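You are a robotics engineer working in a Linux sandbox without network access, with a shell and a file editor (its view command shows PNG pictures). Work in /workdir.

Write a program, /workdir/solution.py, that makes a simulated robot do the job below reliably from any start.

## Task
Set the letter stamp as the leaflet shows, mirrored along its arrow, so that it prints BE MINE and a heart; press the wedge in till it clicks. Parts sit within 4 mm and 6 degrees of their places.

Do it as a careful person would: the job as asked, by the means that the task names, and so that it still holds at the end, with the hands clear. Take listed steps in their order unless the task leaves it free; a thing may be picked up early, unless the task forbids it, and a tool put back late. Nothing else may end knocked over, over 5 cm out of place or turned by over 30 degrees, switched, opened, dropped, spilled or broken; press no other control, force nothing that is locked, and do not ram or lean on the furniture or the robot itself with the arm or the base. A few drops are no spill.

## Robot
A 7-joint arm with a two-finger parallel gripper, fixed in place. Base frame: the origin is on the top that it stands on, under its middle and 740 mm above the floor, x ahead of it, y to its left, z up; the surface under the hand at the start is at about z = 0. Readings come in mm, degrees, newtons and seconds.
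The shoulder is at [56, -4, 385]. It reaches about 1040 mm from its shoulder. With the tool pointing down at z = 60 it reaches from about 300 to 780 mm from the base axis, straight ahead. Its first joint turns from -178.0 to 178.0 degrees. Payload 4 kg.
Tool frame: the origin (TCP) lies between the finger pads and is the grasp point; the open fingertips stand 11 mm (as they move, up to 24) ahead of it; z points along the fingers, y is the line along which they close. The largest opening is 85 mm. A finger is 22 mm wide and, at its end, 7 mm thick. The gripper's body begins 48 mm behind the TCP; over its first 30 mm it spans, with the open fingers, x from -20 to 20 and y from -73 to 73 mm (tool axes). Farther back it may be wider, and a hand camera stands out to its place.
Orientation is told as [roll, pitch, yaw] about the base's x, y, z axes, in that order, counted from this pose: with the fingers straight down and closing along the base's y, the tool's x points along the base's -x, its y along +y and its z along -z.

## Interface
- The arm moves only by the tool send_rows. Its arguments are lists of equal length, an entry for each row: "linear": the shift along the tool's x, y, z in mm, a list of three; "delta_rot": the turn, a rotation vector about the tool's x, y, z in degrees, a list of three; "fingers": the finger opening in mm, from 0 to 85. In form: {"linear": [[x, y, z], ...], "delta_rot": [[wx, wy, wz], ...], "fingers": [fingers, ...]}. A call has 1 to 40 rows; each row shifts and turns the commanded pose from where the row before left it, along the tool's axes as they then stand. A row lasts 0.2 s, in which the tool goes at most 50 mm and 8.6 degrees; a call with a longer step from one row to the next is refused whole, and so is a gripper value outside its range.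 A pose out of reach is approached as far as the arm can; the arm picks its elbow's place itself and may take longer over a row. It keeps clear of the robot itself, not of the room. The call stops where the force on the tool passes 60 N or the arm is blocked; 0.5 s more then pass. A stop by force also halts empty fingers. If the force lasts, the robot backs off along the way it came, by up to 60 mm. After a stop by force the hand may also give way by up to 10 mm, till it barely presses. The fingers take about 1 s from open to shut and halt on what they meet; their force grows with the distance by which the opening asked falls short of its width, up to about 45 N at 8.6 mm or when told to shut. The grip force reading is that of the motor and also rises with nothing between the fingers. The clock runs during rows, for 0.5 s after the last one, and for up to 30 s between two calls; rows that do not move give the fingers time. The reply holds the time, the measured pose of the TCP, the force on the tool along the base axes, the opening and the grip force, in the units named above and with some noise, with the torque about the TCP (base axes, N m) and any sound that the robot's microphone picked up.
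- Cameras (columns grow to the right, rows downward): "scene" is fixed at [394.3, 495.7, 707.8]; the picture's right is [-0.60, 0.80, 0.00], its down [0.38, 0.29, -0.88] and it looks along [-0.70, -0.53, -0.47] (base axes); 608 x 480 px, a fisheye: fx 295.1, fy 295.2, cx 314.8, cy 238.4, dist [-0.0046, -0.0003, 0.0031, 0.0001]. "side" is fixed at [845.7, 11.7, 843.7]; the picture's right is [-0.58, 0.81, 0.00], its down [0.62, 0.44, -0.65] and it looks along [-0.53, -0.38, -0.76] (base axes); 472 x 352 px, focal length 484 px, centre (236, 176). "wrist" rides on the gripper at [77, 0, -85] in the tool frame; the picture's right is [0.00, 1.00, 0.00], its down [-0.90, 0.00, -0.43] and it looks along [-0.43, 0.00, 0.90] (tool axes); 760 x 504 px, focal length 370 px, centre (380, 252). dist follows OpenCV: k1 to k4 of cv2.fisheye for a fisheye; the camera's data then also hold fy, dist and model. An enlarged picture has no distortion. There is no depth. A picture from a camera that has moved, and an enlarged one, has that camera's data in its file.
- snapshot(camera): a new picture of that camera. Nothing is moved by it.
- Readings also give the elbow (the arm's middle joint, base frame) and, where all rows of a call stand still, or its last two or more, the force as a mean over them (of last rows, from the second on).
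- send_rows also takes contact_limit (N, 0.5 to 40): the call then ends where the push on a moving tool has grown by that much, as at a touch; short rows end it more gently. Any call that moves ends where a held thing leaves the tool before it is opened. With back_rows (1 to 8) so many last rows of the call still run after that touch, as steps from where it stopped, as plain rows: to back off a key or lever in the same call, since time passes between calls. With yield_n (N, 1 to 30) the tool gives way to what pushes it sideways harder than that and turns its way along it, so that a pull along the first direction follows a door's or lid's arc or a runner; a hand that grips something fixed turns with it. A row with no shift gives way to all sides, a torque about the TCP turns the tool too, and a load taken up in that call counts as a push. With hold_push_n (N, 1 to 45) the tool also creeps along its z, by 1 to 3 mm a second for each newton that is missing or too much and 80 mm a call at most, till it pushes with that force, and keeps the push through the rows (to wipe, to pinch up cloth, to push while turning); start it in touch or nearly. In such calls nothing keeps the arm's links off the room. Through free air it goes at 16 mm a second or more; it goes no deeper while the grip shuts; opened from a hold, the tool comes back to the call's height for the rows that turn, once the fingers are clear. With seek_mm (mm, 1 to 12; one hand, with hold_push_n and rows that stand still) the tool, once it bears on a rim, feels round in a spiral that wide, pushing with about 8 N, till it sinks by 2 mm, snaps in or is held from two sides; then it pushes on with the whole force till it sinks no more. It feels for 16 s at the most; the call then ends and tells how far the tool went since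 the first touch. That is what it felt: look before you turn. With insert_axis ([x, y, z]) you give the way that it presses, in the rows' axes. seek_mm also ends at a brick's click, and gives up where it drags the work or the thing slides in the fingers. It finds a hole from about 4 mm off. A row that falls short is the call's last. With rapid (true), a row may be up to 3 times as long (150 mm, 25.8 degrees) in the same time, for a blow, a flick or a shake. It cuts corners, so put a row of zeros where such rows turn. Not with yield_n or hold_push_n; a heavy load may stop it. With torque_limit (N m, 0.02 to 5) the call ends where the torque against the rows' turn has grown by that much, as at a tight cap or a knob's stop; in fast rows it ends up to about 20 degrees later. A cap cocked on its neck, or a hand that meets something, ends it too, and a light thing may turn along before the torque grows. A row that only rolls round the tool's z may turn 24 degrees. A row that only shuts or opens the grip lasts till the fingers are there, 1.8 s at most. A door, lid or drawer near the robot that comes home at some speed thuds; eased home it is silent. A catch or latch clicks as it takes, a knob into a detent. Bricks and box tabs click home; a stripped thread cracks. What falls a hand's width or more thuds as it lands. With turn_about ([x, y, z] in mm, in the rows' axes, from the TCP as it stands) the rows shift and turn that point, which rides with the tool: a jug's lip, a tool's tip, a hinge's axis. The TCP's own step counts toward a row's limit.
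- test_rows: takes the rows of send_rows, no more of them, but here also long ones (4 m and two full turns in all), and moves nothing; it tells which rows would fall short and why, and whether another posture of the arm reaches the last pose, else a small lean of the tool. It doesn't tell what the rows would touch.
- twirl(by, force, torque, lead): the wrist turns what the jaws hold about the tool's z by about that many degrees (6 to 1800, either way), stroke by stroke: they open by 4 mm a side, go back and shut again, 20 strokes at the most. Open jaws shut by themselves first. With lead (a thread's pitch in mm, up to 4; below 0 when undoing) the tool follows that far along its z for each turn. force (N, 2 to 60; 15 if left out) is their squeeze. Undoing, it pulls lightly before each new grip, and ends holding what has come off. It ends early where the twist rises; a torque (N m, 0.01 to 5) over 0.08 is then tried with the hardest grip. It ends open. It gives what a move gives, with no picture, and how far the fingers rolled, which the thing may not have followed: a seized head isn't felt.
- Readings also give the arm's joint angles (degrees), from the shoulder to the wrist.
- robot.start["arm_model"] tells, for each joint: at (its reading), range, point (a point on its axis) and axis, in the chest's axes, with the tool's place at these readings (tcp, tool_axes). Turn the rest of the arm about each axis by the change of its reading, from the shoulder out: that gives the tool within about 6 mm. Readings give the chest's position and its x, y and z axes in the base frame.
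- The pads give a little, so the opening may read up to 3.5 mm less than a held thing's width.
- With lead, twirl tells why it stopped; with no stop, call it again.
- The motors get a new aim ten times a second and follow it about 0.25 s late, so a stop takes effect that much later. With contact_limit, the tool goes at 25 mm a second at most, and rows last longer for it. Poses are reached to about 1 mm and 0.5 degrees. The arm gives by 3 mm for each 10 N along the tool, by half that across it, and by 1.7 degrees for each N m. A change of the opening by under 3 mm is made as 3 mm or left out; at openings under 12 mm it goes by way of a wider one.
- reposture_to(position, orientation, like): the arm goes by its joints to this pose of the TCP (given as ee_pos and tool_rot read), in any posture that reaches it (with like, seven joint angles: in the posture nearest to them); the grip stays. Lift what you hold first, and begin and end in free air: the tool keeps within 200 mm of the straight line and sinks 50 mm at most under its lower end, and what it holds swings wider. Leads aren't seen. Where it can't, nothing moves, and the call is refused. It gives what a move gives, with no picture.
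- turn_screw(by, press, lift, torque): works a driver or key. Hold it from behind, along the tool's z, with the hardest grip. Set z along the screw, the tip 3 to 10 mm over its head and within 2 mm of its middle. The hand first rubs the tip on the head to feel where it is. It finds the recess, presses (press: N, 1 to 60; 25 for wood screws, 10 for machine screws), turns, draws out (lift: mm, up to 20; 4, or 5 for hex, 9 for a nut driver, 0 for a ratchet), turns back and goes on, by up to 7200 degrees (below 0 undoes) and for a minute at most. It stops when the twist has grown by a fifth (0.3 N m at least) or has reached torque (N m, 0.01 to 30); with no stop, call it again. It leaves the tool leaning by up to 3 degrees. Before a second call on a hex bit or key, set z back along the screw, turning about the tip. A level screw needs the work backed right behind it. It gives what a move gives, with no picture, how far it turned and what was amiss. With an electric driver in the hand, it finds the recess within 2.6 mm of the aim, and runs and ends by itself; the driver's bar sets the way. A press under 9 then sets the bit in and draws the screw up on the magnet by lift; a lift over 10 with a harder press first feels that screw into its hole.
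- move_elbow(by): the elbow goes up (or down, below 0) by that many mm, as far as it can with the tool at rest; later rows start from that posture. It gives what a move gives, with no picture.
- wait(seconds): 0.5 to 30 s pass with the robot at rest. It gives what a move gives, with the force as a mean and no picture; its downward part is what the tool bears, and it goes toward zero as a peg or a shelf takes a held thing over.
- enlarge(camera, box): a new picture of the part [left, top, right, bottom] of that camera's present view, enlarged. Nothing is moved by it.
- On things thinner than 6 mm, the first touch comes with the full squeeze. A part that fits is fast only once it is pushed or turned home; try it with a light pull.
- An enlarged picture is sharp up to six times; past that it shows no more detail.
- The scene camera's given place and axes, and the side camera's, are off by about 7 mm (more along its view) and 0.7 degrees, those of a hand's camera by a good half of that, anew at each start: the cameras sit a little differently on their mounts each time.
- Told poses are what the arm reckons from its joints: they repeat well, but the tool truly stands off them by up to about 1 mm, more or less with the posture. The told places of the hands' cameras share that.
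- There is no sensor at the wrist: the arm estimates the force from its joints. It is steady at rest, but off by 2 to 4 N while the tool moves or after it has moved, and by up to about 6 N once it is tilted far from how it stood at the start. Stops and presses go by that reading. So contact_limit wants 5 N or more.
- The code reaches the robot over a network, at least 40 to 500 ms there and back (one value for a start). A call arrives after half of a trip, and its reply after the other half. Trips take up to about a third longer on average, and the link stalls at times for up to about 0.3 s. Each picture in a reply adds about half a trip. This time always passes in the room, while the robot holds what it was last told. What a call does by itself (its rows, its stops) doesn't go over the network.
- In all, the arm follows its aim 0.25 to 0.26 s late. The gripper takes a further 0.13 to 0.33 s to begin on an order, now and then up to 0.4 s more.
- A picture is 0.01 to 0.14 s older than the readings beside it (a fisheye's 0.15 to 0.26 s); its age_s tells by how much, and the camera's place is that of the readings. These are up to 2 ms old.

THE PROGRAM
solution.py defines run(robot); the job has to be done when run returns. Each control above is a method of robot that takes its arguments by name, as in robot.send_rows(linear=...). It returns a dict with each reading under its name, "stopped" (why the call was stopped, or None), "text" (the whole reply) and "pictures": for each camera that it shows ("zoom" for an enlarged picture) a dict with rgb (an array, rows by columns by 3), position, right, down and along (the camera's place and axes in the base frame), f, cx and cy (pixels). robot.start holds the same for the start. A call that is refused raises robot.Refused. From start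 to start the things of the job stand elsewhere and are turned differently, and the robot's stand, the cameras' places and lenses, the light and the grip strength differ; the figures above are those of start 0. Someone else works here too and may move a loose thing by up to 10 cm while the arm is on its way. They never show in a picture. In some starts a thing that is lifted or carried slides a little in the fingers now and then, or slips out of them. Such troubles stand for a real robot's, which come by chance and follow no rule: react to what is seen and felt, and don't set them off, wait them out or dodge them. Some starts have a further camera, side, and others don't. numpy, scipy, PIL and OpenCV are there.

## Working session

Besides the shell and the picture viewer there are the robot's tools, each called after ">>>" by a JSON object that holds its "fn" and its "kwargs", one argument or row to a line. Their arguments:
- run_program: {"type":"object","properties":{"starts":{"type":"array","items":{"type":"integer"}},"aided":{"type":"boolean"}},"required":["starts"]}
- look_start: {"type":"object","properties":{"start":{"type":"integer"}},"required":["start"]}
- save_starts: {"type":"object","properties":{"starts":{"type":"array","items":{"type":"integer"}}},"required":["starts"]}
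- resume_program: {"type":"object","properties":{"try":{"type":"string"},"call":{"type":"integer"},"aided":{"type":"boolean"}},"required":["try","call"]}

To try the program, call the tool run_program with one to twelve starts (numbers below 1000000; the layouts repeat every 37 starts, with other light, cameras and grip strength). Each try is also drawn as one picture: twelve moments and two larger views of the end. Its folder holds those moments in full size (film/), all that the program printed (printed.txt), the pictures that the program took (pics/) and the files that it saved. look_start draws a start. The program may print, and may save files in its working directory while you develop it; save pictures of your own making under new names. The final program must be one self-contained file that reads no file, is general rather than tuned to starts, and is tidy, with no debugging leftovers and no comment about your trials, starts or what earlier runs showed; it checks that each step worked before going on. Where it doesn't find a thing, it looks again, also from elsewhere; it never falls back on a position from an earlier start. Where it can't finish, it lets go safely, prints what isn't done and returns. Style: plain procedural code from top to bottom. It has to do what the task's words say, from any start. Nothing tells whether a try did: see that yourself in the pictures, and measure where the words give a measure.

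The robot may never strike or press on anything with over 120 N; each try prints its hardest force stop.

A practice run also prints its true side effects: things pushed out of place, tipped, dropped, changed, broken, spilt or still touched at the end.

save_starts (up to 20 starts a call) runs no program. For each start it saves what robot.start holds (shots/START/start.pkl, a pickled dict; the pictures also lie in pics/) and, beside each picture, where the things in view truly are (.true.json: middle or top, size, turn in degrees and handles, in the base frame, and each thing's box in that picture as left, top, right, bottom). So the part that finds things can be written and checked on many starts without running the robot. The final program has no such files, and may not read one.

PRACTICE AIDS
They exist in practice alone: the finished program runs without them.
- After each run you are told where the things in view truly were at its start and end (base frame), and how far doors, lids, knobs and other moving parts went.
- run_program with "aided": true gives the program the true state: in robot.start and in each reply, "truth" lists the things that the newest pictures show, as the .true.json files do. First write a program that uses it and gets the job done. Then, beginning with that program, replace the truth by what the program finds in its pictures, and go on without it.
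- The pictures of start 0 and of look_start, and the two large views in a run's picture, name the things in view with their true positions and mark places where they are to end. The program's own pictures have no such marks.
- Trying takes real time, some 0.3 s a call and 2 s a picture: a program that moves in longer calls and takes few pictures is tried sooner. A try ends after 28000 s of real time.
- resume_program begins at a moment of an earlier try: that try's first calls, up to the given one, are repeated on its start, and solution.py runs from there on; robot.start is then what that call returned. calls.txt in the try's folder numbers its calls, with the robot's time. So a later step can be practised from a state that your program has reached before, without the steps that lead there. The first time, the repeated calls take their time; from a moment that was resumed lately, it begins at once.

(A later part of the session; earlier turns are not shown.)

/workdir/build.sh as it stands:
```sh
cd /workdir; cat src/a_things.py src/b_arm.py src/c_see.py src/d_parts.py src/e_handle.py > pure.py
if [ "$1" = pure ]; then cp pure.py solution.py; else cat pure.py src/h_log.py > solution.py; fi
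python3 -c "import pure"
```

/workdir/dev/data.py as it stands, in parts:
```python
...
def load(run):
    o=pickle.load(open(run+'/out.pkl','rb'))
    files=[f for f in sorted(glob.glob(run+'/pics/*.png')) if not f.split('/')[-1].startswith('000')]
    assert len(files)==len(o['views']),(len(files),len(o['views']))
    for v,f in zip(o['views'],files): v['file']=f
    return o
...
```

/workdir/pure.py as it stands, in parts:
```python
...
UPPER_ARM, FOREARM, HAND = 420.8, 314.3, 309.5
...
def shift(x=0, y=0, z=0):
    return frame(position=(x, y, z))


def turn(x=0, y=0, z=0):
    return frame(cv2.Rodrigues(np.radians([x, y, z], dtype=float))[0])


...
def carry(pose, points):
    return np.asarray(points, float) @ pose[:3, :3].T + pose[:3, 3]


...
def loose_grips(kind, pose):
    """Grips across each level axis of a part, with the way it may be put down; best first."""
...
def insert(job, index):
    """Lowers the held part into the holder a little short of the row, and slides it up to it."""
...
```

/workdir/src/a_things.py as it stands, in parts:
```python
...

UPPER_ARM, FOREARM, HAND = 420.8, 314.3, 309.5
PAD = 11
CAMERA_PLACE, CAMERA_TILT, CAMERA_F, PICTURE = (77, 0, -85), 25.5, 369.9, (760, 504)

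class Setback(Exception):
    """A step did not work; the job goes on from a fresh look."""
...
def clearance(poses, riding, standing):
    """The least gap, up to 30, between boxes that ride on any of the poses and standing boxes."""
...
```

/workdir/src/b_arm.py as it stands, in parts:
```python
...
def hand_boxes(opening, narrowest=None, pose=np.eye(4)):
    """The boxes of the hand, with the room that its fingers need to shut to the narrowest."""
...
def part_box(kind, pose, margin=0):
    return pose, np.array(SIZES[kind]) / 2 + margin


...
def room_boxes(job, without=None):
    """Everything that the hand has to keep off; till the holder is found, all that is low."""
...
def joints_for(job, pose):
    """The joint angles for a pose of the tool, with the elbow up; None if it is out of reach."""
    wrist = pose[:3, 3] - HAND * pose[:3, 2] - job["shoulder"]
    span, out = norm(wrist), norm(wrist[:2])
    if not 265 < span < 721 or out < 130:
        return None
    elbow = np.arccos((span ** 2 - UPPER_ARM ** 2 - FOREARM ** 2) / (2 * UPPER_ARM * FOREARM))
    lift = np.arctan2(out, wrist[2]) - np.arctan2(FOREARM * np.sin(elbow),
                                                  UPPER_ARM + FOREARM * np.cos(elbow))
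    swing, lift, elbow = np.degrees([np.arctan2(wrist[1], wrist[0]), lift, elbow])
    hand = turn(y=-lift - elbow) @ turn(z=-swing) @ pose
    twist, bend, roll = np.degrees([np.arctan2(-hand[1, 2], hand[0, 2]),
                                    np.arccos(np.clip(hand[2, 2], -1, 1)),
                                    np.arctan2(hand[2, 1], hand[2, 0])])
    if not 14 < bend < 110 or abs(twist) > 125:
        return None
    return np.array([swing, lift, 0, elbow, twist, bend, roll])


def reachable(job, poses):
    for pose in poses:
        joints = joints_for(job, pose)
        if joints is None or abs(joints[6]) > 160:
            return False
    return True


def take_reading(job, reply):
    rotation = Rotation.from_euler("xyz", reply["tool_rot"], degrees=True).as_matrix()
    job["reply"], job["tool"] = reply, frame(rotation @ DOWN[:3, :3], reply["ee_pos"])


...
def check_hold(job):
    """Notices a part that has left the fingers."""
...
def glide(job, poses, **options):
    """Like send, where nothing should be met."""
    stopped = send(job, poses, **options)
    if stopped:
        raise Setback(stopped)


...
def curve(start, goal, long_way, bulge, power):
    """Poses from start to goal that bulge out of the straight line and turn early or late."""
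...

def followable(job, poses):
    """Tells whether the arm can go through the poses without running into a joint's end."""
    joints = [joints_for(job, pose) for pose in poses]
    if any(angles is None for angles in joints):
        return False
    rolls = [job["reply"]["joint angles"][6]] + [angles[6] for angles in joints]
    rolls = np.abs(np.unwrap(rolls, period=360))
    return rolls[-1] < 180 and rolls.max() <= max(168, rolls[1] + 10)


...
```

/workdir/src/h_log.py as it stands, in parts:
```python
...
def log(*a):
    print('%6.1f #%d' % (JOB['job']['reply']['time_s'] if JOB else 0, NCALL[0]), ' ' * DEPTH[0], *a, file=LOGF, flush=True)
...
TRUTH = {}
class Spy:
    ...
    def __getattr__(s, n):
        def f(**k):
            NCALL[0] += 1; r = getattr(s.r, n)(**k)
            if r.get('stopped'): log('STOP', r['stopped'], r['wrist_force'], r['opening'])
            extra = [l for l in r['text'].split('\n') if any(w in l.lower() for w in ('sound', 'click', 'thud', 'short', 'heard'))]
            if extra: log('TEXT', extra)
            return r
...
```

```bash
cd /workdir && head -22 runs/012_start8/printed.txt | cut -c1-200
```

```text
[[-175.0, 175.0], [-126.0, 126.0], [-175.0, 175.0], [2.0, 145.0], [-175.0, 175.0], [-117.0, 117.0], [-175.0, 175.0]]
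(480, 0, 200, 90, 0, 0) [ 14.  31.  20. 109. -16.  42. -75.] [1. 0.]  3.6
(480, 0, 60, 180, 0, 0) [ -3.  48.  -4. 112.  10.  20.  -9.] [0. 0.]  7.1
(400, -50, 60, 180, 0, 0) [-10.  45.  -2. 127.   9.   8.  -9.] [1. 0.]  8.9
(280, -97, 60, 180, 0, 0) [-31.  46. -10. 145. -34. -13.  34.] [0. 0.]  12.7
(280, -97, 60, 90, 0, 0) [-50.  54. -36. 144. -69. -30. -21.] [1. 0.]  16.2
(280, -97, 60, 25, 0, 0) [-57.  60. -47. 144. -75. -41. -81.] [0. 0.]  19.2
(400, -50, 60, 25, 0, 0) [-42.  60. -49. 125. -98. -41. -52.] [1. 0.]  21.1
(600, 0, 60, 25, 0, 0) [ -28.   71.  -55.   85. -115.  -59.  -20.] [0. 0.]  23.5
(600, 0, 60, 180, 0, 0) [ -32.   81.  -71.   85. -101.  -72.  130.] [1. 0.]  29.1
(350, -50, 60, 180, 0, 0) [-53.  75. -68. 134. -86. -64.  91.] [1. 0.]  31.8
(350, -50, 60, 180, 20, 0) [-74.  82. -72. 130. -94. -53. 119.] [0. 0.]  33.4
(350, -50, 60, 180, -20, 0) [-31.  73. -61. 130. -91. -76.  76.] [1. 0.]  35.6
(350, -50, 70, 90, 40, 0) [ -86.   86.  -67.  122. -120.  -45.   66.] [0. 0.]  40.7
(600, 0, 70, 90, 40, 0) [ -50.   92.  -76.   75. -132.  -64.   79.] [0. 0.]  43.5
(600, 0, 70, 180, 0, 0) [ -33.   80.  -73.   85. -101.  -74.  130.] [0. 0.]  48.3
(330, -50, 70, 180, 0, 20) [ -52.   79.  -71.  118. -111.  -75.  112.] [1. 0.]  51.2
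(330, -50, 70, 270, 20, 20) [ -63.  122. -115.  126.  -93. -118.  175.] [ 1. 25.] the arm fell short of its aim 55.5
(330, -50, 70, 300, -20, 0) [ -50.  111. -106.  128.  -95. -118.  176.] [15. 39.] the arm fell short of its aim 57.8
(600, 0, 70, 300, 0, 0) [ -50.  111. -106.  129.  -95. -118.  175.] [278.  46.] the arm fell short of its aim 58.6
(600, 0, 70, 180, 0, 0) [-34.  96. -95.  85. -83. -95. 129.] [2. 0.]  62.1
{'stopped': None, 'text': 'would fall short: row 2 (row 2: joint 4 at its end (1 is at the shoulder); short by 195.0 mm and 0.0 degrees; no clear posture reaches the last pose from here)', 'would fall
```

```bash
cd /workdir && ls shots | wc -l && ls shots/0 shots/0/pics && cat > dev/radii.py <<'E'
import sys,pickle,json,glob;sys.path.insert(0,'.')
from pure import *
out=[]
for s in range(37):
    st=pickle.load(open(f'shots/{s}/start.pkl','rb'))
    T=[]
    for f in glob.glob(f'shots/{s}/**/*.true.json',recursive=True):
        d=json.load(open(f)); T+= d if isinstance(d,list) else d.get('things',[])
    h=[t for t in T if t['name']=='stamp holder']
    if not h: print(s,'no holder');continue
    h=h[0];H=shift(*h['centre'][:2])@turn(z=h['yaw'])
    arm = np.array(st["arm_model"]["point"]) @ st["chest axes"] + st["chest position"]
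    sh=np.array([*arm[0, :2], arm[1, 2]])
    r=[norm(carry(H,(x,0,0))[:2]-sh[:2]) for x in (-84,84)]
    b=[]
    for x in (-84,84):
        w=carry(H,(x,0,46+HAND))-sh;span=norm(w);e=np.arccos((span**2-UPPER_ARM**2-FOREARM**2)/(2*UPPER_ARM*FOREARM))
        l=np.arctan2(norm(w[:2]),w[2])-np.arctan2(FOREARM*np.sin(e),UPPER_ARM+FOREARM*np.cos(e));b.append(180-np.degrees(l+e))
    out.append('%d:r%d/%d b%d'%(s,r[0],r[1],min(b)))
print('  '.join(out))
E
python3 dev/radii.py
```

```text
37
shots/0:
pics
start.pkl

shots/0/pics:
000_scene.json
000_scene.png
000_scene.true.json
000_side.json
000_side.png
000_side.true.json
000_wrist.json
000_wrist.png
000_wrist.true.json
1 no holder
5 no holder
10 no holder
12 no holder
18 no holder
24 no holder
26 no holder
28 no holder
29 no holder
0:r473/369 b10  2:r497/346 b6  3:r585/445 b21  4:r689/532 b34  6:r563/416 b17  7:r563/416 b17  8:r542/408 b16  9:r629/485 b27  11:r483/355 b7  13:r629/485 b27  14:r629/485 b27  15:r499/373 b10  16:r603/468 b25  17:r473/337 b4  19:r379/506 b11  20:r473/337 b4  21:r563/416 b17  22:r431/303 b-1  23:r570/428 b19  25:r499/373 b10  27:r401/517 b15  30:r483/355 b7  31:r499/373 b10  32:r585/445 b21  33:r379/506 b11  34:r517/375 b11  35:r459/343 b5  36:r431/303 b-1
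```

```bash
cd /workdir && python3 - <<'E'
import re
p='src/b_arm.py';s=open(p).read()
old=s[s.index("    hand = turn(y=-lift - elbow)"):s.index("def reachable")]
new='''    hand = turn(y=-lift - elbow) @ turn(z=-swing) @ pose
    twist, bend, roll = np.degrees([np.arctan2(-hand[1, 2], hand[0, 2]),
                                    np.arccos(np.clip(hand[2, 2], -1, 1)),
                                    np.arctan2(hand[2, 1], hand[2, 0])])
    if bend < LEAST_BEND and abs(hand[1, 2]) < 0.15:
        twist, bend, roll = np.degrees([0, np.arcsin(hand[0, 2]), np.arctan2(hand[1, 0], -hand[1, 1])])
    elif not LEAST_BEND < bend < 110 or abs(twist) > 125:
        return None
    return np.array([swing, lift, 0, elbow, twist, bend, roll])


def bent(job, pose):
    """Tells whether the wrist is bent enough at this pose to turn the tool freely."""
    joints = joints_for(job, pose)
    return joints is not None and joints[5] > LEAST_BEND


'''
s=s.replace(old,new)
s=s.replace("UPPER_ARM, FOREARM, HAND = 420.8, 314.3, 309.5","XX")
old=s[s.index("def followable"):]
new='''def followable(job, roll, poses):
    """Tells whether the arm can go through the poses without running into a joint's end."""
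    if not all(bent(job, pose) for pose in poses):
        return False
    rolls = np.abs(np.unwrap([roll] + [joints_for(job, pose)[6] for pose in poses], period=360))
    return rolls[-1] < 180 and rolls.max() <= max(168, rolls[1] + 10)


def way_up(job, pose):
    """Poses from this one straight up, till the wrist is well bent."""
    poses = [pose]
    while len(poses) < 10 and not bent(job, shift(z=-8) @ poses[-1]):
        poses.append(shift(z=20) @ poses[-1])
    return poses if bent(job, poses[-1]) else [pose]


def route(job, goal):
    """A clear way from the present pose to the goal, or None."""
    rise, descent, room = way_up(job, job["aim"]), way_up(job, goal)[::-1], room_boxes(job)
    start, end = rise[-1], descent[0]
    riding = hand_boxes(job["reply"]["opening"])
    if job["held"]:
        riding.append(part_box(job["held"]["kind"], job["held"]["in_hand"]))
    wanted = min(10, clearance([job["aim"], goal], riding, room) - 0.5)
    joints = job["reply"]["joint angles"]
    roll = joints[6] + joints[4] * (not bent(job, job["aim"]))
    for attempt in range(240):
        bulge = job["random"].normal(size=3) * min(attempt // 2 * 4, 130)
        bulge[2] = min(abs(bulge[2]), max(0, 330 - max(start[2, 3], end[2, 3])))
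        power = 1 if attempt < 20 else job["random"].uniform(0.6, 2.5)
        middle = curve(start, end, attempt % 2, bulge, power)
        poses = rise[1:] + middle + descent[1:]
        if followable(job, roll, middle) and clearance(poses, riding, room) > wanted:
            return poses
    return None


def raise_elbow(job):
    """Brings the elbow back up, for it wanders sideways as the tool turns."""
    if abs(job["reply"]["joint angles"][2]) > 12 and bent(job, job["aim"]):
        take_reading(job, job["robot"].move_elbow(by=300))
        check_hold(job)


def travel(job, goal):
    """Takes the tool to a pose through free air."""
    poses = route(job, goal)
    if poses is None:
        raise Setback("there is no clear way for the hand")
    turning = max(i for i, pose in enumerate(poses, 1) if bent(job, pose))
    for first in range(0, turning, 16):
        glide(job, poses[first:min(first + 16, turning)])
        raise_elbow(job)
    if poses[turning:]:
        glide(job, poses[turning:])
'''
s=s.replace(old,new)
open(p,'w').write(s)
p='src/a_things.py';s=open(p).read()
s=s.replace("PAD = 11\n","LEAST_BEND = 14\nPAD = 11\n")
open(p,'w').write(s)
p='src/h_log.py';s=open(p).read()
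s=s.replace("""            if r.get('stopped')""","""            if n == 'move_elbow': log('elbow', np.round(s.j), np.round(r['joint angles']), np.subtract(r['ee_pos'], s.p))
            if 'joint angles' in r:
                s.j = np.array(r['joint angles']); s.p = r['ee_pos']
                if abs(s.j[2]) > 45 or s.j[5] < -15 or abs(s.j[4]) > 130 or abs(s.j[6]) > 170: log('POSTURE', np.round(s.j))
            for t in r.get('truth', []): TRUTH[t['name'], tuple(np.round(np.array(t['centre']) / 1))] = t
            if r.get('stopped')""")
open(p,'w').write(s)
E
sh build.sh; python3 dev/plans.py runs/011_start{3,4,8,10,23,31}
```

```text
start3 wedge ['w22 t45>45 d3', 'w20 t45>45 d3', 'set'] 1.1s
start3 E ['w30 t45>45 d-0', 'set'] 0.1s
start3 N ['w24 t15>15 d-6', 'set'] 0.1s
start3 B ['FAIL'] 0.3s
start3 heart ['w30 t15>15 d-6', 'set'] 0.1s
start4 wedge ['w20 t45>45 d3', 'set'] 0.2s
start4 spacer ['w30 t45>45 d3', 'set'] 0.2s
start4 B ['w30 t26>15 d-3', 'set'] 0.1s
start4 N ['w30 t30>30 d-6', 'set'] 0.1s
start8 heart ['w30 t15>15 d-6', 'set'] 0.1s
start8 wedge ['w20 t30>60 d3', 'set'] 0.1s
start8 N ['w30 t45>45 d-3', 'set'] 0.1s
start8 I ['w11 t18>45 d-6', 'set'] 0.1s
start10 B ['w30 t15>15 d-6', 'set'] 0.1s
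start10 wedge ['w20 t30>15 d0', 'w20 t30>60 d3', 'set'] 0.3s
start10 N ['w30 t45>45 d-6', 'set'] 0.1s
start23 I ['w30 t30>60 d3', 'set'] 0.2s
start23 B ['w21 t24>45 d-6', 'set'] 0.1s
start23 wedge ['w22 t18>15 d0', 'w20 t45>45 d3', 'set'] 0.5s
start31 spacer ['w30 t15>15 d-6', 'set'] 0.1s
start31 E ['w30 t15>15 d-6', 'w30 t45>45 d3', 'set'] 0.3s
start31 wedge ['w20 t45>45 d3', 'set'] 0.1s
start31 N ['w24 t12>30 d-6', 'set'] 0.1s
```

>>> {"fn": "run_program", "kwargs": {
  "starts": [15],
  "aided": true
}}

```text
start 15: the program ran to its end; ended at 1505 s after 876 calls; force stops 0; side effects: none; picture: runs/013_start15/film.png
truly, at the start (base frame, mm): letter b block middle [707.0, 181.0, 20.0], turned -146.0 degrees; letter e block middle [339.0, -182.0, 20.0], turned 45.0 degrees; dark spacer block middle [292.0, -209.0, 18.0], turned -135.0 degrees; letter m block middle [627.0, 15.0, 20.0], turned 100.0 degrees; letter i block middle [503.0, 144.0, 20.0], turned -56.0 degrees; letter n block middle [561.0, 230.0, 20.0], turned -159.0 degrees; letter e block middle [383.0, -48.0, 20.0], turned -178.0 degrees; heart block middle [324.0, 35.0, 20.0], turned 46.0 degrees; yellow wedge middle [639.0, 363.0, 6.0], turned -169.0 degrees; stamp holder middle [492.0, 32.0, 17.0], turned -135.0 degrees; green project board middle [494.0, 34.0, 4.0], turned -135.0 degrees
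truly, at the end (base frame, mm): letter b block middle [437.0, -23.0, 26.0], turned -136.0 degrees; letter e block middle [521.0, 60.0, 26.0], turned -135.0 degrees; dark spacer block middle [462.0, 2.0, 24.0], turned -135.0 degrees; letter m block middle [478.0, 18.0, 26.0], turned -135.0 degrees; letter i block middle [493.0, 34.0, 26.0], turned 45.0 degrees; letter n block middle [505.0, 46.0, 26.0], turned -135.0 degrees; letter e block middle [451.0, -9.0, 26.0], turned -135.0 degrees; heart block middle [537.0, 77.0, 26.0], turned -135.0 degrees; yellow wedge middle [639.0, 363.0, 6.0], turned -169.0 degrees; letter o block middle [681.0, 80.0, 20.0], turned -145.0 degrees; stamp holder middle [492.0, 32.0, 17.0], turned -135.0 degrees; green project board middle [494.0, 34.0, 4.0], turned -135.0 degrees
Setback: there is no way to take hold of the wedge
Setback: there is no way to take hold of the wedge
Setback: there is no way to take hold of the wedge
Setback: there is no way to take hold of the wedge
Setback: the arm fell short of its aim
Setback: there is no way to take hold of the wedge
Setback: there is no way to take hold of the wedge
Setback: there is no way to take hold of the wedge
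Setback: there is no way to take hold of the wedge
Setback: the arm fell short of its aim
Setback: there is no way to take hold of the wedge
Setback: there is no way to take hold of the wedge
Setback: there is no way to take hold of the wedge
Setback: there is no way to take hold of the wedge
Setback: the arm fell short of its aim
Setback: there is no way to take hold of the wedge
Setback: there is no way to take hold of the wedge
Setback: there is no way to take hold of the wedge
Setback: the arm fell short of its aim
Setback: there is no way to take hold of the wedge
Setback: there is no way to take hold of the wedge
Setback: there is no way to take hold of the wedge
Setback: there is no way to take hold of the wedge
Setback: the arm fell short of its aim
Setback: there is no way to take hold of the wedge
Setback: there is no way to take hold of the wedge
Setback: there is no way to take hold of the wedge
Setback: the arm fell short of its aim
Setback: there is no way to take hold of the wedge
Setback: there is no way to take hold of the wedge
Setback: there is no way to take hold of the wedge
Setback: there is no way to take hold of the wedge
row 8 cpu 112
```

```bash
cd /workdir && grep -n "" runs/013_start15/log.txt | sed -n 1,12p | cut -c1-170; echo ...; awk '/pick_up/{f=1} f' runs/013_start15/log.txt | head -75 | cut -c1-170; grep -c elbow runs/013_start15/log.txt;  grep POSTURE runs/013_start15/log.txt | head -20
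```

```text
1:   5.5 #4  > overview 
2:  17.0 #10   elbow [  2.  29.  37.  97. -19.  62.  67.] [ -5.  27.  27.  96. -14.  60.  62.] [0.1 0.  0.1]
3:  21.4 #12   elbow [ -6.  29.  43.  98. -23.  62.  22.] [-27.  25.  11.  97.  -6.  58.   6.] [0.3 0.  0.1]
4:  40.4 #21  elbow [  15.   39.   15.  107.  -16.   36. -122.] [  15.   39.   15.  107.  -16.   36. -122.] [0.  0.1 0. ]
5:  41.5 #22  fit_holder 0.82
6:  46.6 #24  fit_holder 0.92
7:  49.5 #26  fit_holder 0.94
8:  53.3 #28  elbow [-13.  39. -23. 111.  26.  35. -24.] [ -8.  38. -16. 111.  18.  33. -17.] [-0.1  0.1 -0.3]
9:  54.7 #29  fit_holder 0.93
10:  58.5 #31  elbow [-22.  50. -33.  94.  36.  46.  44.] [-7. 46. -8. 95.  9. 40. 66.] [-0.2  0.   0. ]
11:  60.5 #32  fit_holder 0.96
12:  63.4 #34  fit_holder 0.90
...
 193.5 #106  > pick_up  B@[-257.    47.6   20. ] y-10.9 t0.0 plan w30 o46 stage False
 200.4 #110   refit True B@[-257.3   47.7   20. ] y-10.9 t0.0 0.82
 200.4 #111   strange_spots []
 208.6 #115   lower 0.5 [1.5, 2.1, -1.9] None
 215.9 #120  > insert  0
 219.5 #122   holder [-0.1  0.2  0. ] y-0.1 t0.0 0.93
 219.5 #123   in hand True [-0.3  0.2 -0.2] [-0.  -2.4  0. ] 0.83 30.0
 227.2 #127   lower 1.1 [-1.1, 0.0, 2.8] None
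 234.7 #133   refit True B@[78.3  0.4 26. ] y0.1 t0.0 0.79
 234.7 #133  > pick_up  E@[134.1 -19.9  20. ] y-42.9 t0.0 plan w30 o40 stage False
 239.3 #136   refit True E@[134.  -19.7  20. ] y-43.1 t0.0 0.80
 239.3 #137   strange_spots []
 247.6 #141   lower 0.2 [-0.7, -0.5, -0.8] None
 254.8 #146  > insert  1
 257.8 #148   holder [-0.2 -0.   0. ] y0.1 t0.0 0.88
 257.8 #149   in hand True [ 0.   0.2 -0.7] [-0.  -2.3  0. ] 0.79 30.0
 262.8 #153   STOP stopped in row 9: the force on the tool changed by as much as was asked; the commanded pose now lies on the row's line, as far along as the tool got [1
 265.3 #153   lower 1.4 [1.5, -0.8, 0.2] stopped in row 9: the force on the tool changed by as much as was asked; the commanded pose now lies on the row's line, as far al
 272.6 #159   refit True E@[58.7  0.1 26. ] y-0.4 t0.0 0.71
 272.6 #159  > pick_up  spacer@[312.7  28.5  18. ] y-179.5 t180.0 plan w30 o46 stage False
 276.0 #161   elbow [-53.  33. -16. 131.  28.  19.  59.] [-53.  33. -16. 131.  28.  19.  59.] [0.1 0.1 0. ]
 281.2 #165   refit True spacer@[311.9  28.9  18. ] y-179.5 t180.0 0.75
 281.2 #166   strange_spots []
 289.7 #170   lower 0.7 [-0.7, -2.1, -3.2] None
 297.0 #175  > insert  2
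 300.6 #177   holder [ 0.1 -0.   0. ] y-0.0 t0.0 0.88
 300.6 #178   in hand True [-2.1 -0.6  2.8] [ 0.  -2.3 -0.1] 0.79 30.0
 308.4 #182   lower 0.5 [1.6, -0.1, -2.6] None
 315.6 #188   refit True spacer@[40.8  0.4 24. ] y-0.2 t0.0 0.66
 315.6 #188  > pick_up  M@[-82.6 107.9  20. ] y-124.6 t0.0 plan w30 o46 stage False
 320.5 #190   elbow [ 11.  53.  16.  87. -19.  42. -47.] [ 11.  53.  16.  87. -19.  42. -47.] [-0.1  0.   0.1]
 323.3 #192   elbow [ 13.  56.  21.  81. -24.  47. -63.] [  9.  56.  14.  80. -16.  46. -69.] [0.3 0.  0.2]
 327.3 #195   refit True M@[-82. 108.  20.] y-124.6 t0.0 0.83
 327.3 #196   strange_spots []
 335.6 #200   lower 0.2 [-0.4, -0.8, -2.7] None
 340.1 #203  > insert  3
 344.5 #205   elbow [ -7.  47. -13. 108.  22.  28.   9.] [  1.  46.  -2. 109.   4.  26.  25.] [-0.2 -0.2 -0.1]
 347.8 #207   holder [-0.   0.1  0. ] y0.0 t0.0 0.89
 347.8 #208   in hand True [-0.1  0.2 -0.4] [ 0.  -0.5  0. ] 0.75 30.0
 355.6 #212   lower 1.0 [2.9, -0.5, -1.9] None
 363.1 #218   refit True M@[18.9 -0.6 26. ] y-0.0 t0.0 0.80
 363.1 #218  > pick_up  I@[-86.9 -70.6  20. ] y78.9 t0.0 plan w30 o46 stage False
 367.7 #220   elbow [ 32.  49.  23. 103. -31.  35. -46.] [ 27.  48.  16. 103. -22.  33. -54.] [0.3 0.2 0. ]
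 371.6 #223   refit True I@[-86.4 -70.8  20. ] y78.8 t0.0 0.80
 371.6 #224   strange_spots []
 380.1 #228   lower 0.6 [-0.5, -2.3, -0.6] None
 387.4 #233  > insert  4
 391.5 #235   holder [ 0.2 -0.1  0. ] y0.0 t0.0 0.86
 391.5 #236   in hand True [-0.1  0.2 -1.9] [ 0.  -3.1 -0. ] 0.78 30.0
 399.1 #240   lower 1.4 [1.5, -0.6, 0.8] None
 406.6 #246   refit True I@[-1.9 -0.3 26. ] y0.1 t0.0 0.75
 406.6 #246  > pick_up  N@[-189.2  -90.8   20. ] y-24.1 t0.0 plan w30 o46 stage False
 412.0 #250   refit True N@[-189.3  -90.7   20. ] y-24.1 t0.0 0.83
 412.0 #251   strange_spots []
 420.6 #255   lower 0.1 [0.7, -1.3, 0.7] None
 425.1 #258  > insert  5
 427.7 #260   holder [ 0.1 -0.2  0. ] y-0.1 t0.0 0.86
 427.7 #261   in hand True [-0.4  0.2 -0.2] [-0.  -2.2  0.1] 0.78 30.0
 435.4 #265   lower 0.8 [-0.3, -0.6, -1.3] None
 442.7 #271   refit True N@[-19.8  -0.2  26. ] y-0.1 t0.0 0.79
 442.7 #271  > pick_up  E@[260.2  43.2  20. ] y-179.9 t0.0 plan w30 o46 stage False
 446.4 #273   elbow [-43.  37. -13. 128.  27.  17.  52.] [-43.  37. -13. 128.  27.  17.  52.] [ 0.1  0.1 -0.1]
 451.2 #277   refit True E@[259.5  43.2  20. ] y-179.8 t0.0 0.78
 451.2 #278   strange_spots []
 459.5 #282   lower 0.8 [1.3, -0.1, 0.1] None
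 466.8 #287  > insert  6
 471.2 #289   elbow [  3.  42.  13. 119. -23.  22. -30.] [  3.  42.  13. 119. -23.  22. -30.] [ 0.  -0.1  0. ]
 475.7 #291   elbow [  31.   52.   37.  103.  -46.   40. -104.] [  17.   48.   14.  103.  -19.   32. -126.] [0.3 0.1 0.1]
 477.7 #292   holder [-0.  -0.1  0. ] y-0.0 t0.0 0.91
 477.7 #293   in hand True [ 0.7  0.2 -1.3] [-0. -2.  0.] 0.67 30.0
 485.3 #297   lower 1.5 [-0.1, -1.1, 1.8] None
 492.8 #303   refit True E@[-40.7   0.2  26. ] y-0.0 t0.0 0.83
 492.8 #303  > pick_up  heart@[ 117.1 -121.1   20. ] y-178.5 t0.0 plan w30 o46 stage False
 497.6 #305   elbow [ -1.  33. -13. 124.  19.  24. -55.] [ -1.  33. -13. 124.  19.  24. -55.] [-0.1  0.  -0.2]
 502.3 #307   elbow [-16.  30. -32. 138.  44.  22.  -8.] [-11.  28. -25. 138.  36.  20.   0.] [0.1 0.  0.1]
115
```

View /workdir/runs/013_start15/film.png

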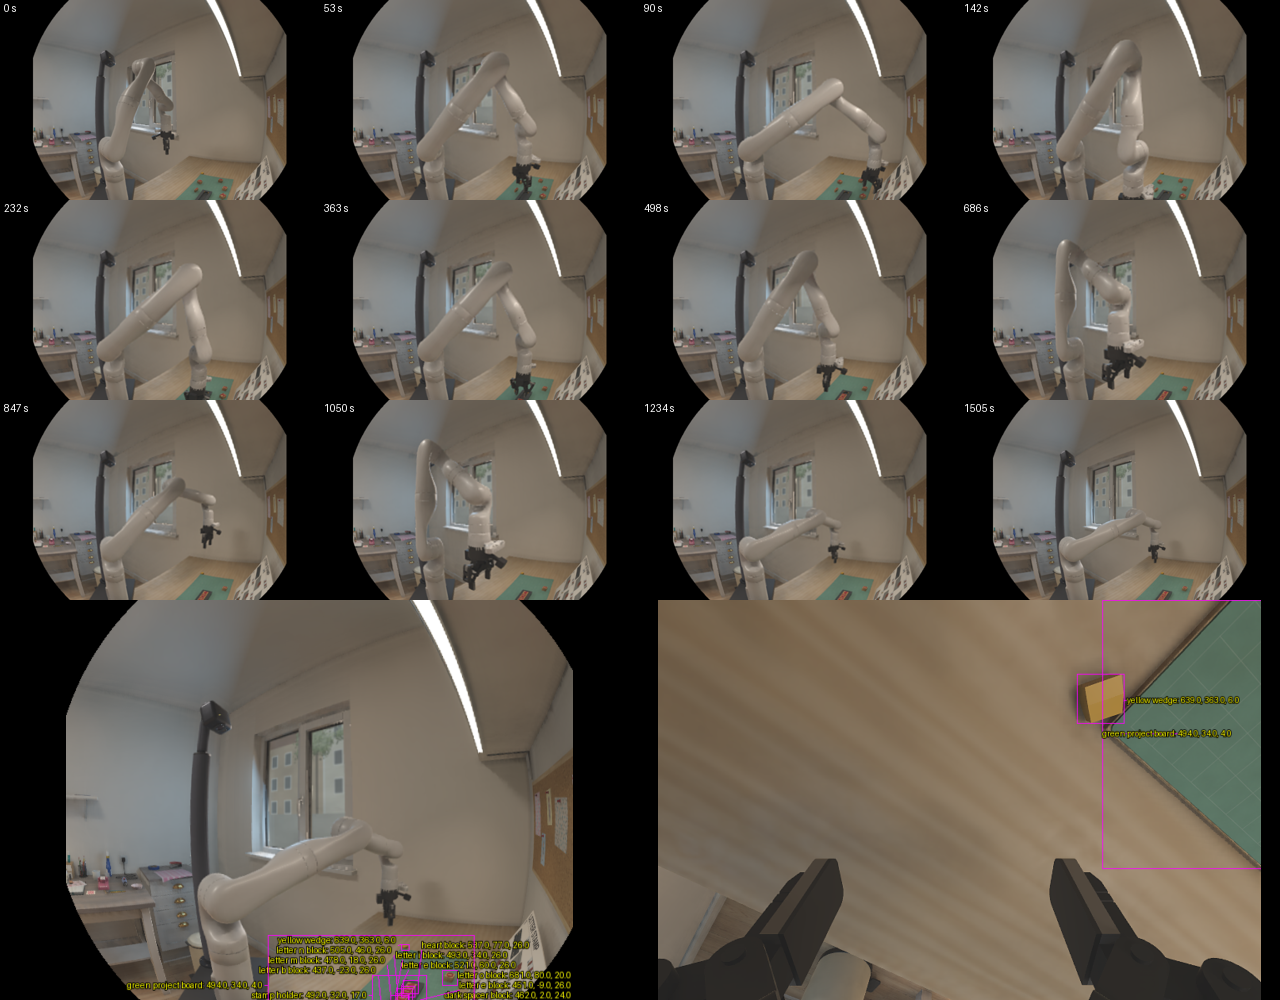

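```bash
cd /workdir && awk '/insert  7/{f=1} f' runs/013_start15/log.txt | head -24 | cut -c1-250; grep -m3 -B6 -A3 "TEXT" runs/013_start15/log.txt | cut -c1-330; sed -n 12,60p runs/013_start15/log.txt | grep -v -e elbow -e fit_holder | cut -c1-200
```

```text
 523.3 #321  > insert  7
 531.9 #324   elbow [  22.   50.   20.   99.  -26.   36. -122.] [  15.   49.   10.   99.  -13.   33. -133.] [-0.4  0.3 -0.2]
 533.5 #325   holder [-0.   0.1  0. ] y0.0 t0.0 0.93
 533.5 #326   in hand True [-0.3 -0.   0.1] [ 0.  -1.9 -0. ] 0.69 30.0
 541.3 #330   lower 0.6 [-1.3, -3.4, -1.2] None
 548.7 #336   refit True heart@[-62.9   0.2  26. ] y-0.2 t0.0 0.89
 548.7 #336  staging_plan None
 552.9 #338  > overview 
 559.6 #342   elbow [-15.  38. -12.  74.   8.  68. -44.] [-15.  38. -12.  74.   8.  68. -44.] [ 0.1  0.2 -0.3]
 564.2 #345   elbow [-44.  25. -13.  98.   7.  58.  -7.] [-44.  25. -13.  98.   7.  58.  -7.] [-0.1  0.   0. ]
 568.6 #348   elbow [-41.  -3. -16. 133.  -1.  49. -17.] [-41.  -3. -16. 133.  -1.  49. -17.] [ 0.1 -0.1 -0.1]
 573.2 #351   elbow [ -9.  22. -30. 106.  14.  56. -70.] [  0.  20. -18. 106.   8.  55. -64.] [-0.3 -0.2  0.1]
 578.2 #354  strange_spots [[-334.7 -125.6   15. ]]
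 578.2 #354  > examine  [-334.7 -125.6   15. ]
 585.0 #358   elbow [ 37.  75. -17.  31.  17.  75. -54.] [ 40.  74.  -2.  31.   2.  75. -50.] [0.5 0.3 0.4]
 586.8 #359   recognise [wedge@[-337.3 -129.2    6.5] y-20.7 t90.1 f0.71 c374 m2.12 | wedge@[-337.3 -129.2    6.5] y37.6 t90.0 f0.71 c374 m2.12 | wedge@[-337.3 -129.2    6.5] y158.6 t90.1 f0.71 c374 m2.12]
 586.8 #359  staging_plan None
 586.8 #359  > overview 
 610.0 #371  strange_spots [[-334.7 -125.6   15. ]]
 610.0 #371  > examine  [-334.7 -125.6   15. ]
 616.8 #375   elbow [ 37.  75. -14.  30.  14.  76. -53.] [ 37.  75. -14.  30.  14.  76. -53.] [ 0.1 -0.1  0.1]
 617.9 #376   recognise [wedge@[-337.5 -129.3    6.7] y39.9 t90.0 f0.71 c372 m2.12 | wedge@[-337.5 -129.3    6.7] y-158.4 t90.1 f0.71 c372 m2.12 | wedge@[-337.5 -129.3    6.7] y-129.6 t90.0 f0.71 c372 m2.12]
 617.9 #376  staging_plan None
 617.9 #376  > overview 
  69.2 #37  strange_spots [[-82.3 108.3  15. ] | [-258.4   46.7   15. ] | [133.4 -20.2  15. ]]
  69.2 #37  > examine  [-82.3 108.3  15. ]
  87.7 #44   recognise [M@[-82.7 108.1  19.9] y-124.7 t0.2 f0.78 c1923 m2.20 | M@[-82.7 108.1  19.9] y55.2 t0.4 f0.61 c1591 m1.79]
  87.7 #44  > examine  [-166.3  102.5   15. ]
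  93.2 #48   recognise [O@[-166.7  100.8   20.4] y-10.0 t1.2 f0.74 c1556 m2.27 | O@[-166.7  100.8   20.4] y170.0 t1.2 f0.74 c1555 m2.26 | O@[-166.7  101.    20.3] y-109.8 t1.5 f0.39 c1389 m1.76]
  93.2 #48  > examine  [-258.4   46.7   15. ]
 100.3 #53   recognise [B@[-257.    47.6   20.1] y-10.9 t0.8 f0.83 c1401 m2.34 | B@[-256.9   47.6   19.8] y169.1 t0.8 f0.56 c1212 m1.87 | E@[-257.3   47.7   20. ] y-10.9 t5.8 f0.42 c1190 m1.70]
 100.3 #53  > examine  [-188.7  -91.5   15. ]
 105.8 #57   recognise [N@[-189.3  -90.5   20.4] y-24.1 t0.7 f0.79 c1513 m2.30 | N@[-189.3  -90.5   20.3] y156.1 t0.5 f0.69 c1483 m2.16]
 105.8 #57  > examine  [-86.7 -71.7  15. ]
 111.1 #61   recognise [I@[-87.3 -70.3  20.1] y78.8 t1.5 f0.83 c871 m2.33 | I@[-87.2 -70.2  20.1] y-101.2 t1.5 f0.83 c869 m2.33 | L@[-87.4 -71.5  19. ] y-101.2 t15.4 f0.45 c707 m1.66]
 111.1 #61  > examine  [133.4 -20.2  15. ]
 120.9 #67   recognise [E@[134.  -19.9  20.4] y-43.0 t1.1 f0.84 c1168 m2.26 | E@[134.1 -19.9  20.2] y137.0 t1.1 f0.64 c1031 m1.90 | B@[132.8 -18.9  20.2] y-43.1 t0.3 f0.53 c926 m1.66]
 120.9 #67  > examine  [259.6  43.5  15. ]
 130.0 #73   recognise [E@[260.3  42.9  20.1] y-180.0 t0.4 f0.78 c1242 m2.26 | E@[260.5  42.8  20. ] y0.1 t1.7 f0.60 c1103 m1.91 | B@[261.9  42.7  20. ] y-179.6 t3.7 f0.52 c1053 m1.77]
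 130.0 #73  > examine  [313.6  29.4  15. ]
 142.0 #81   recognise [spacer@[312.4  28.6  17.9] y-179.5 t179.8 f0.81 c374 m2.10 | spacer@[312.4  28.6  17.9] y0.5 t179.8 f0.80 c374 m2.09 | spacer@[312.4  28.6  17.9] y0.5 t0.2 f0.80 c373 m2.09]
 142.0 #81  > examine  [243.3 -96.4  15. ]
 156.3 #88   recognise [L@[242.8 -95.4  20.6] y12.3 t1.4 f0.79 c986 m2.27 | E@[243.7 -95.4  20.3] y11.9 t0.4 f0.53 c841 m1.79 | I@[242.8 -95.5  20.9] y12.1 t15.1 f0.44 c846 m1.71]
 156.3 #88  > examine  [ 115.2 -122.2   15. ]
 179.7 #99   recognise [heart@[ 117.  -121.4   20. ] y-178.6 t0.1 f0.78 c1743 m2.34 | heart@[ 116.9 -121.4   20.1] y86.7 t0.4 f0.30 c1382 m1.54 | heart@[ 117.  -121.1   18. ] y-90.0 t5.3 f0.34 c1336 m
 179.7 #99  > examine  [-334.8 -127.2   15. ]
 193.5 #106   recognise [wedge@[-337.5 -128.9    6.1] y178.4 t90.2 f0.78 c381 m2.20 | wedge@[-337.5 -128.9    6.1] y108.0 t89.8 f0.77 c381 m2.19 | wedge@[-338.  -128.1    5.8] y143.2 t97.5 f0.46 c371 
 193.5 #106  > pick_up  B@[-257.    47.6   20. ] y-10.9 t0.0 plan w30 o46 stage False
 200.4 #110   refit True B@[-257.3   47.7   20. ] y-10.9 t0.0 0.82
 200.4 #111   strange_spots []
 208.6 #115   lower 0.5 [1.5, 2.1, -1.9] None
 215.9 #120  > insert  0
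 219.5 #122   holder [-0.1  0.2  0. ] y-0.1 t0.0 0.93
 219.5 #123   in hand True [-0.3  0.2 -0.2] [-0.  -2.4  0. ] 0.83 30.0
 227.2 #127   lower 1.1 [-1.1, 0.0, 2.8] None
 234.7 #133   refit True B@[78.3  0.4 26. ] y0.1 t0.0 0.79
 234.7 #133  > pick_up  E@[134.1 -19.9  20. ] y-42.9 t0.0 plan w30 o40 stage False
 239.3 #136   refit True E@[134.  -19.7  20. ] y-43.1 t0.0 0.80
```

```bash
cd /workdir && cat > dev/why.py <<'E'
import sys,time,pickle;sys.path.insert(0,'.')
from pure import *
from dev.data import *
np.set_printoptions(precision=1,suppress=True,linewidth=200)
run='runs/011_start3'
o=load(run);job=o['job'];job.update(parts=pickle.load(open(run+'/parts.pkl','rb')),examined=[],doubts=[],blocked=[])
part=[p for p in job['parts'] if p['kind']=='B'][0]
print(part['pose'], inv(job['leaflet'])@part['pose'], inv(job['board'])@part['pose'],sep='\n')
room=room_boxes(job,part);seen=set()
for grip,width,rest in loose_grips('B',part['pose']):
    t=part['pose']@grip
    k=tuple(np.round(t[:3,:3].ravel(),1))
    if k in seen or joints_for(job,t) is None: continue
    seen.add(k)
    c=[clearance([t],hand_boxes(width+6,width-2),[b]) for b in room]
    print(width,t[:3,2],joints_for(job,t).round(),np.argsort(c)[:2],np.sort(c)[:2])
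E
python3 dev/why.py; grep -n -B3 -A3 "POSTURE\|STOP" runs/013_start15/log.txt | sed -n 8,30p | cut -c1-220; head -3 runs/013_start15/calls.txt | cut -c1-300
```

```text
[[  0.    0.8   0.6 864.9]
 [ -0.    0.6  -0.8 166.5]
 [ -1.   -0.    0.   10.5]
 [  0.    0.    0.    1. ]]
[[   0.    -1.     0.2 -244.9]
 [   0.     0.2    1.     5.4]
 [  -1.    -0.     0.    10.5]
 [   0.     0.     0.     1. ]]
[[   0.    -1.     0.2 -256.8]
 [   0.     0.2    1.   167.5]
 [  -1.    -0.     0.    10.5]
 [   0.     0.     0.     1. ]]
24 [ 0.4  0.3 -0.9] [  6.  78.   0.  46. -26.  32.  47.] [3 4] [-38.6 -13.7]
24 [ 0.4  0.3 -0.9] [   6.   78.    0.   46.  -26.   32. -133.] [3 4] [-38.6 -13.7]
24 [ 0.6  0.4 -0.7] [  4.  77.   0.  63. -91.  21. 113.] [3 4] [-43.3 -10.7]
24 [ 0.6  0.4 -0.7] [  4.  77.   0.  63. -91.  21. -67.] [3 4] [-43.3 -10.7]
1 1.5 s send_rows
2 1.7 s snapshot
3 5.5 s send_rows
```

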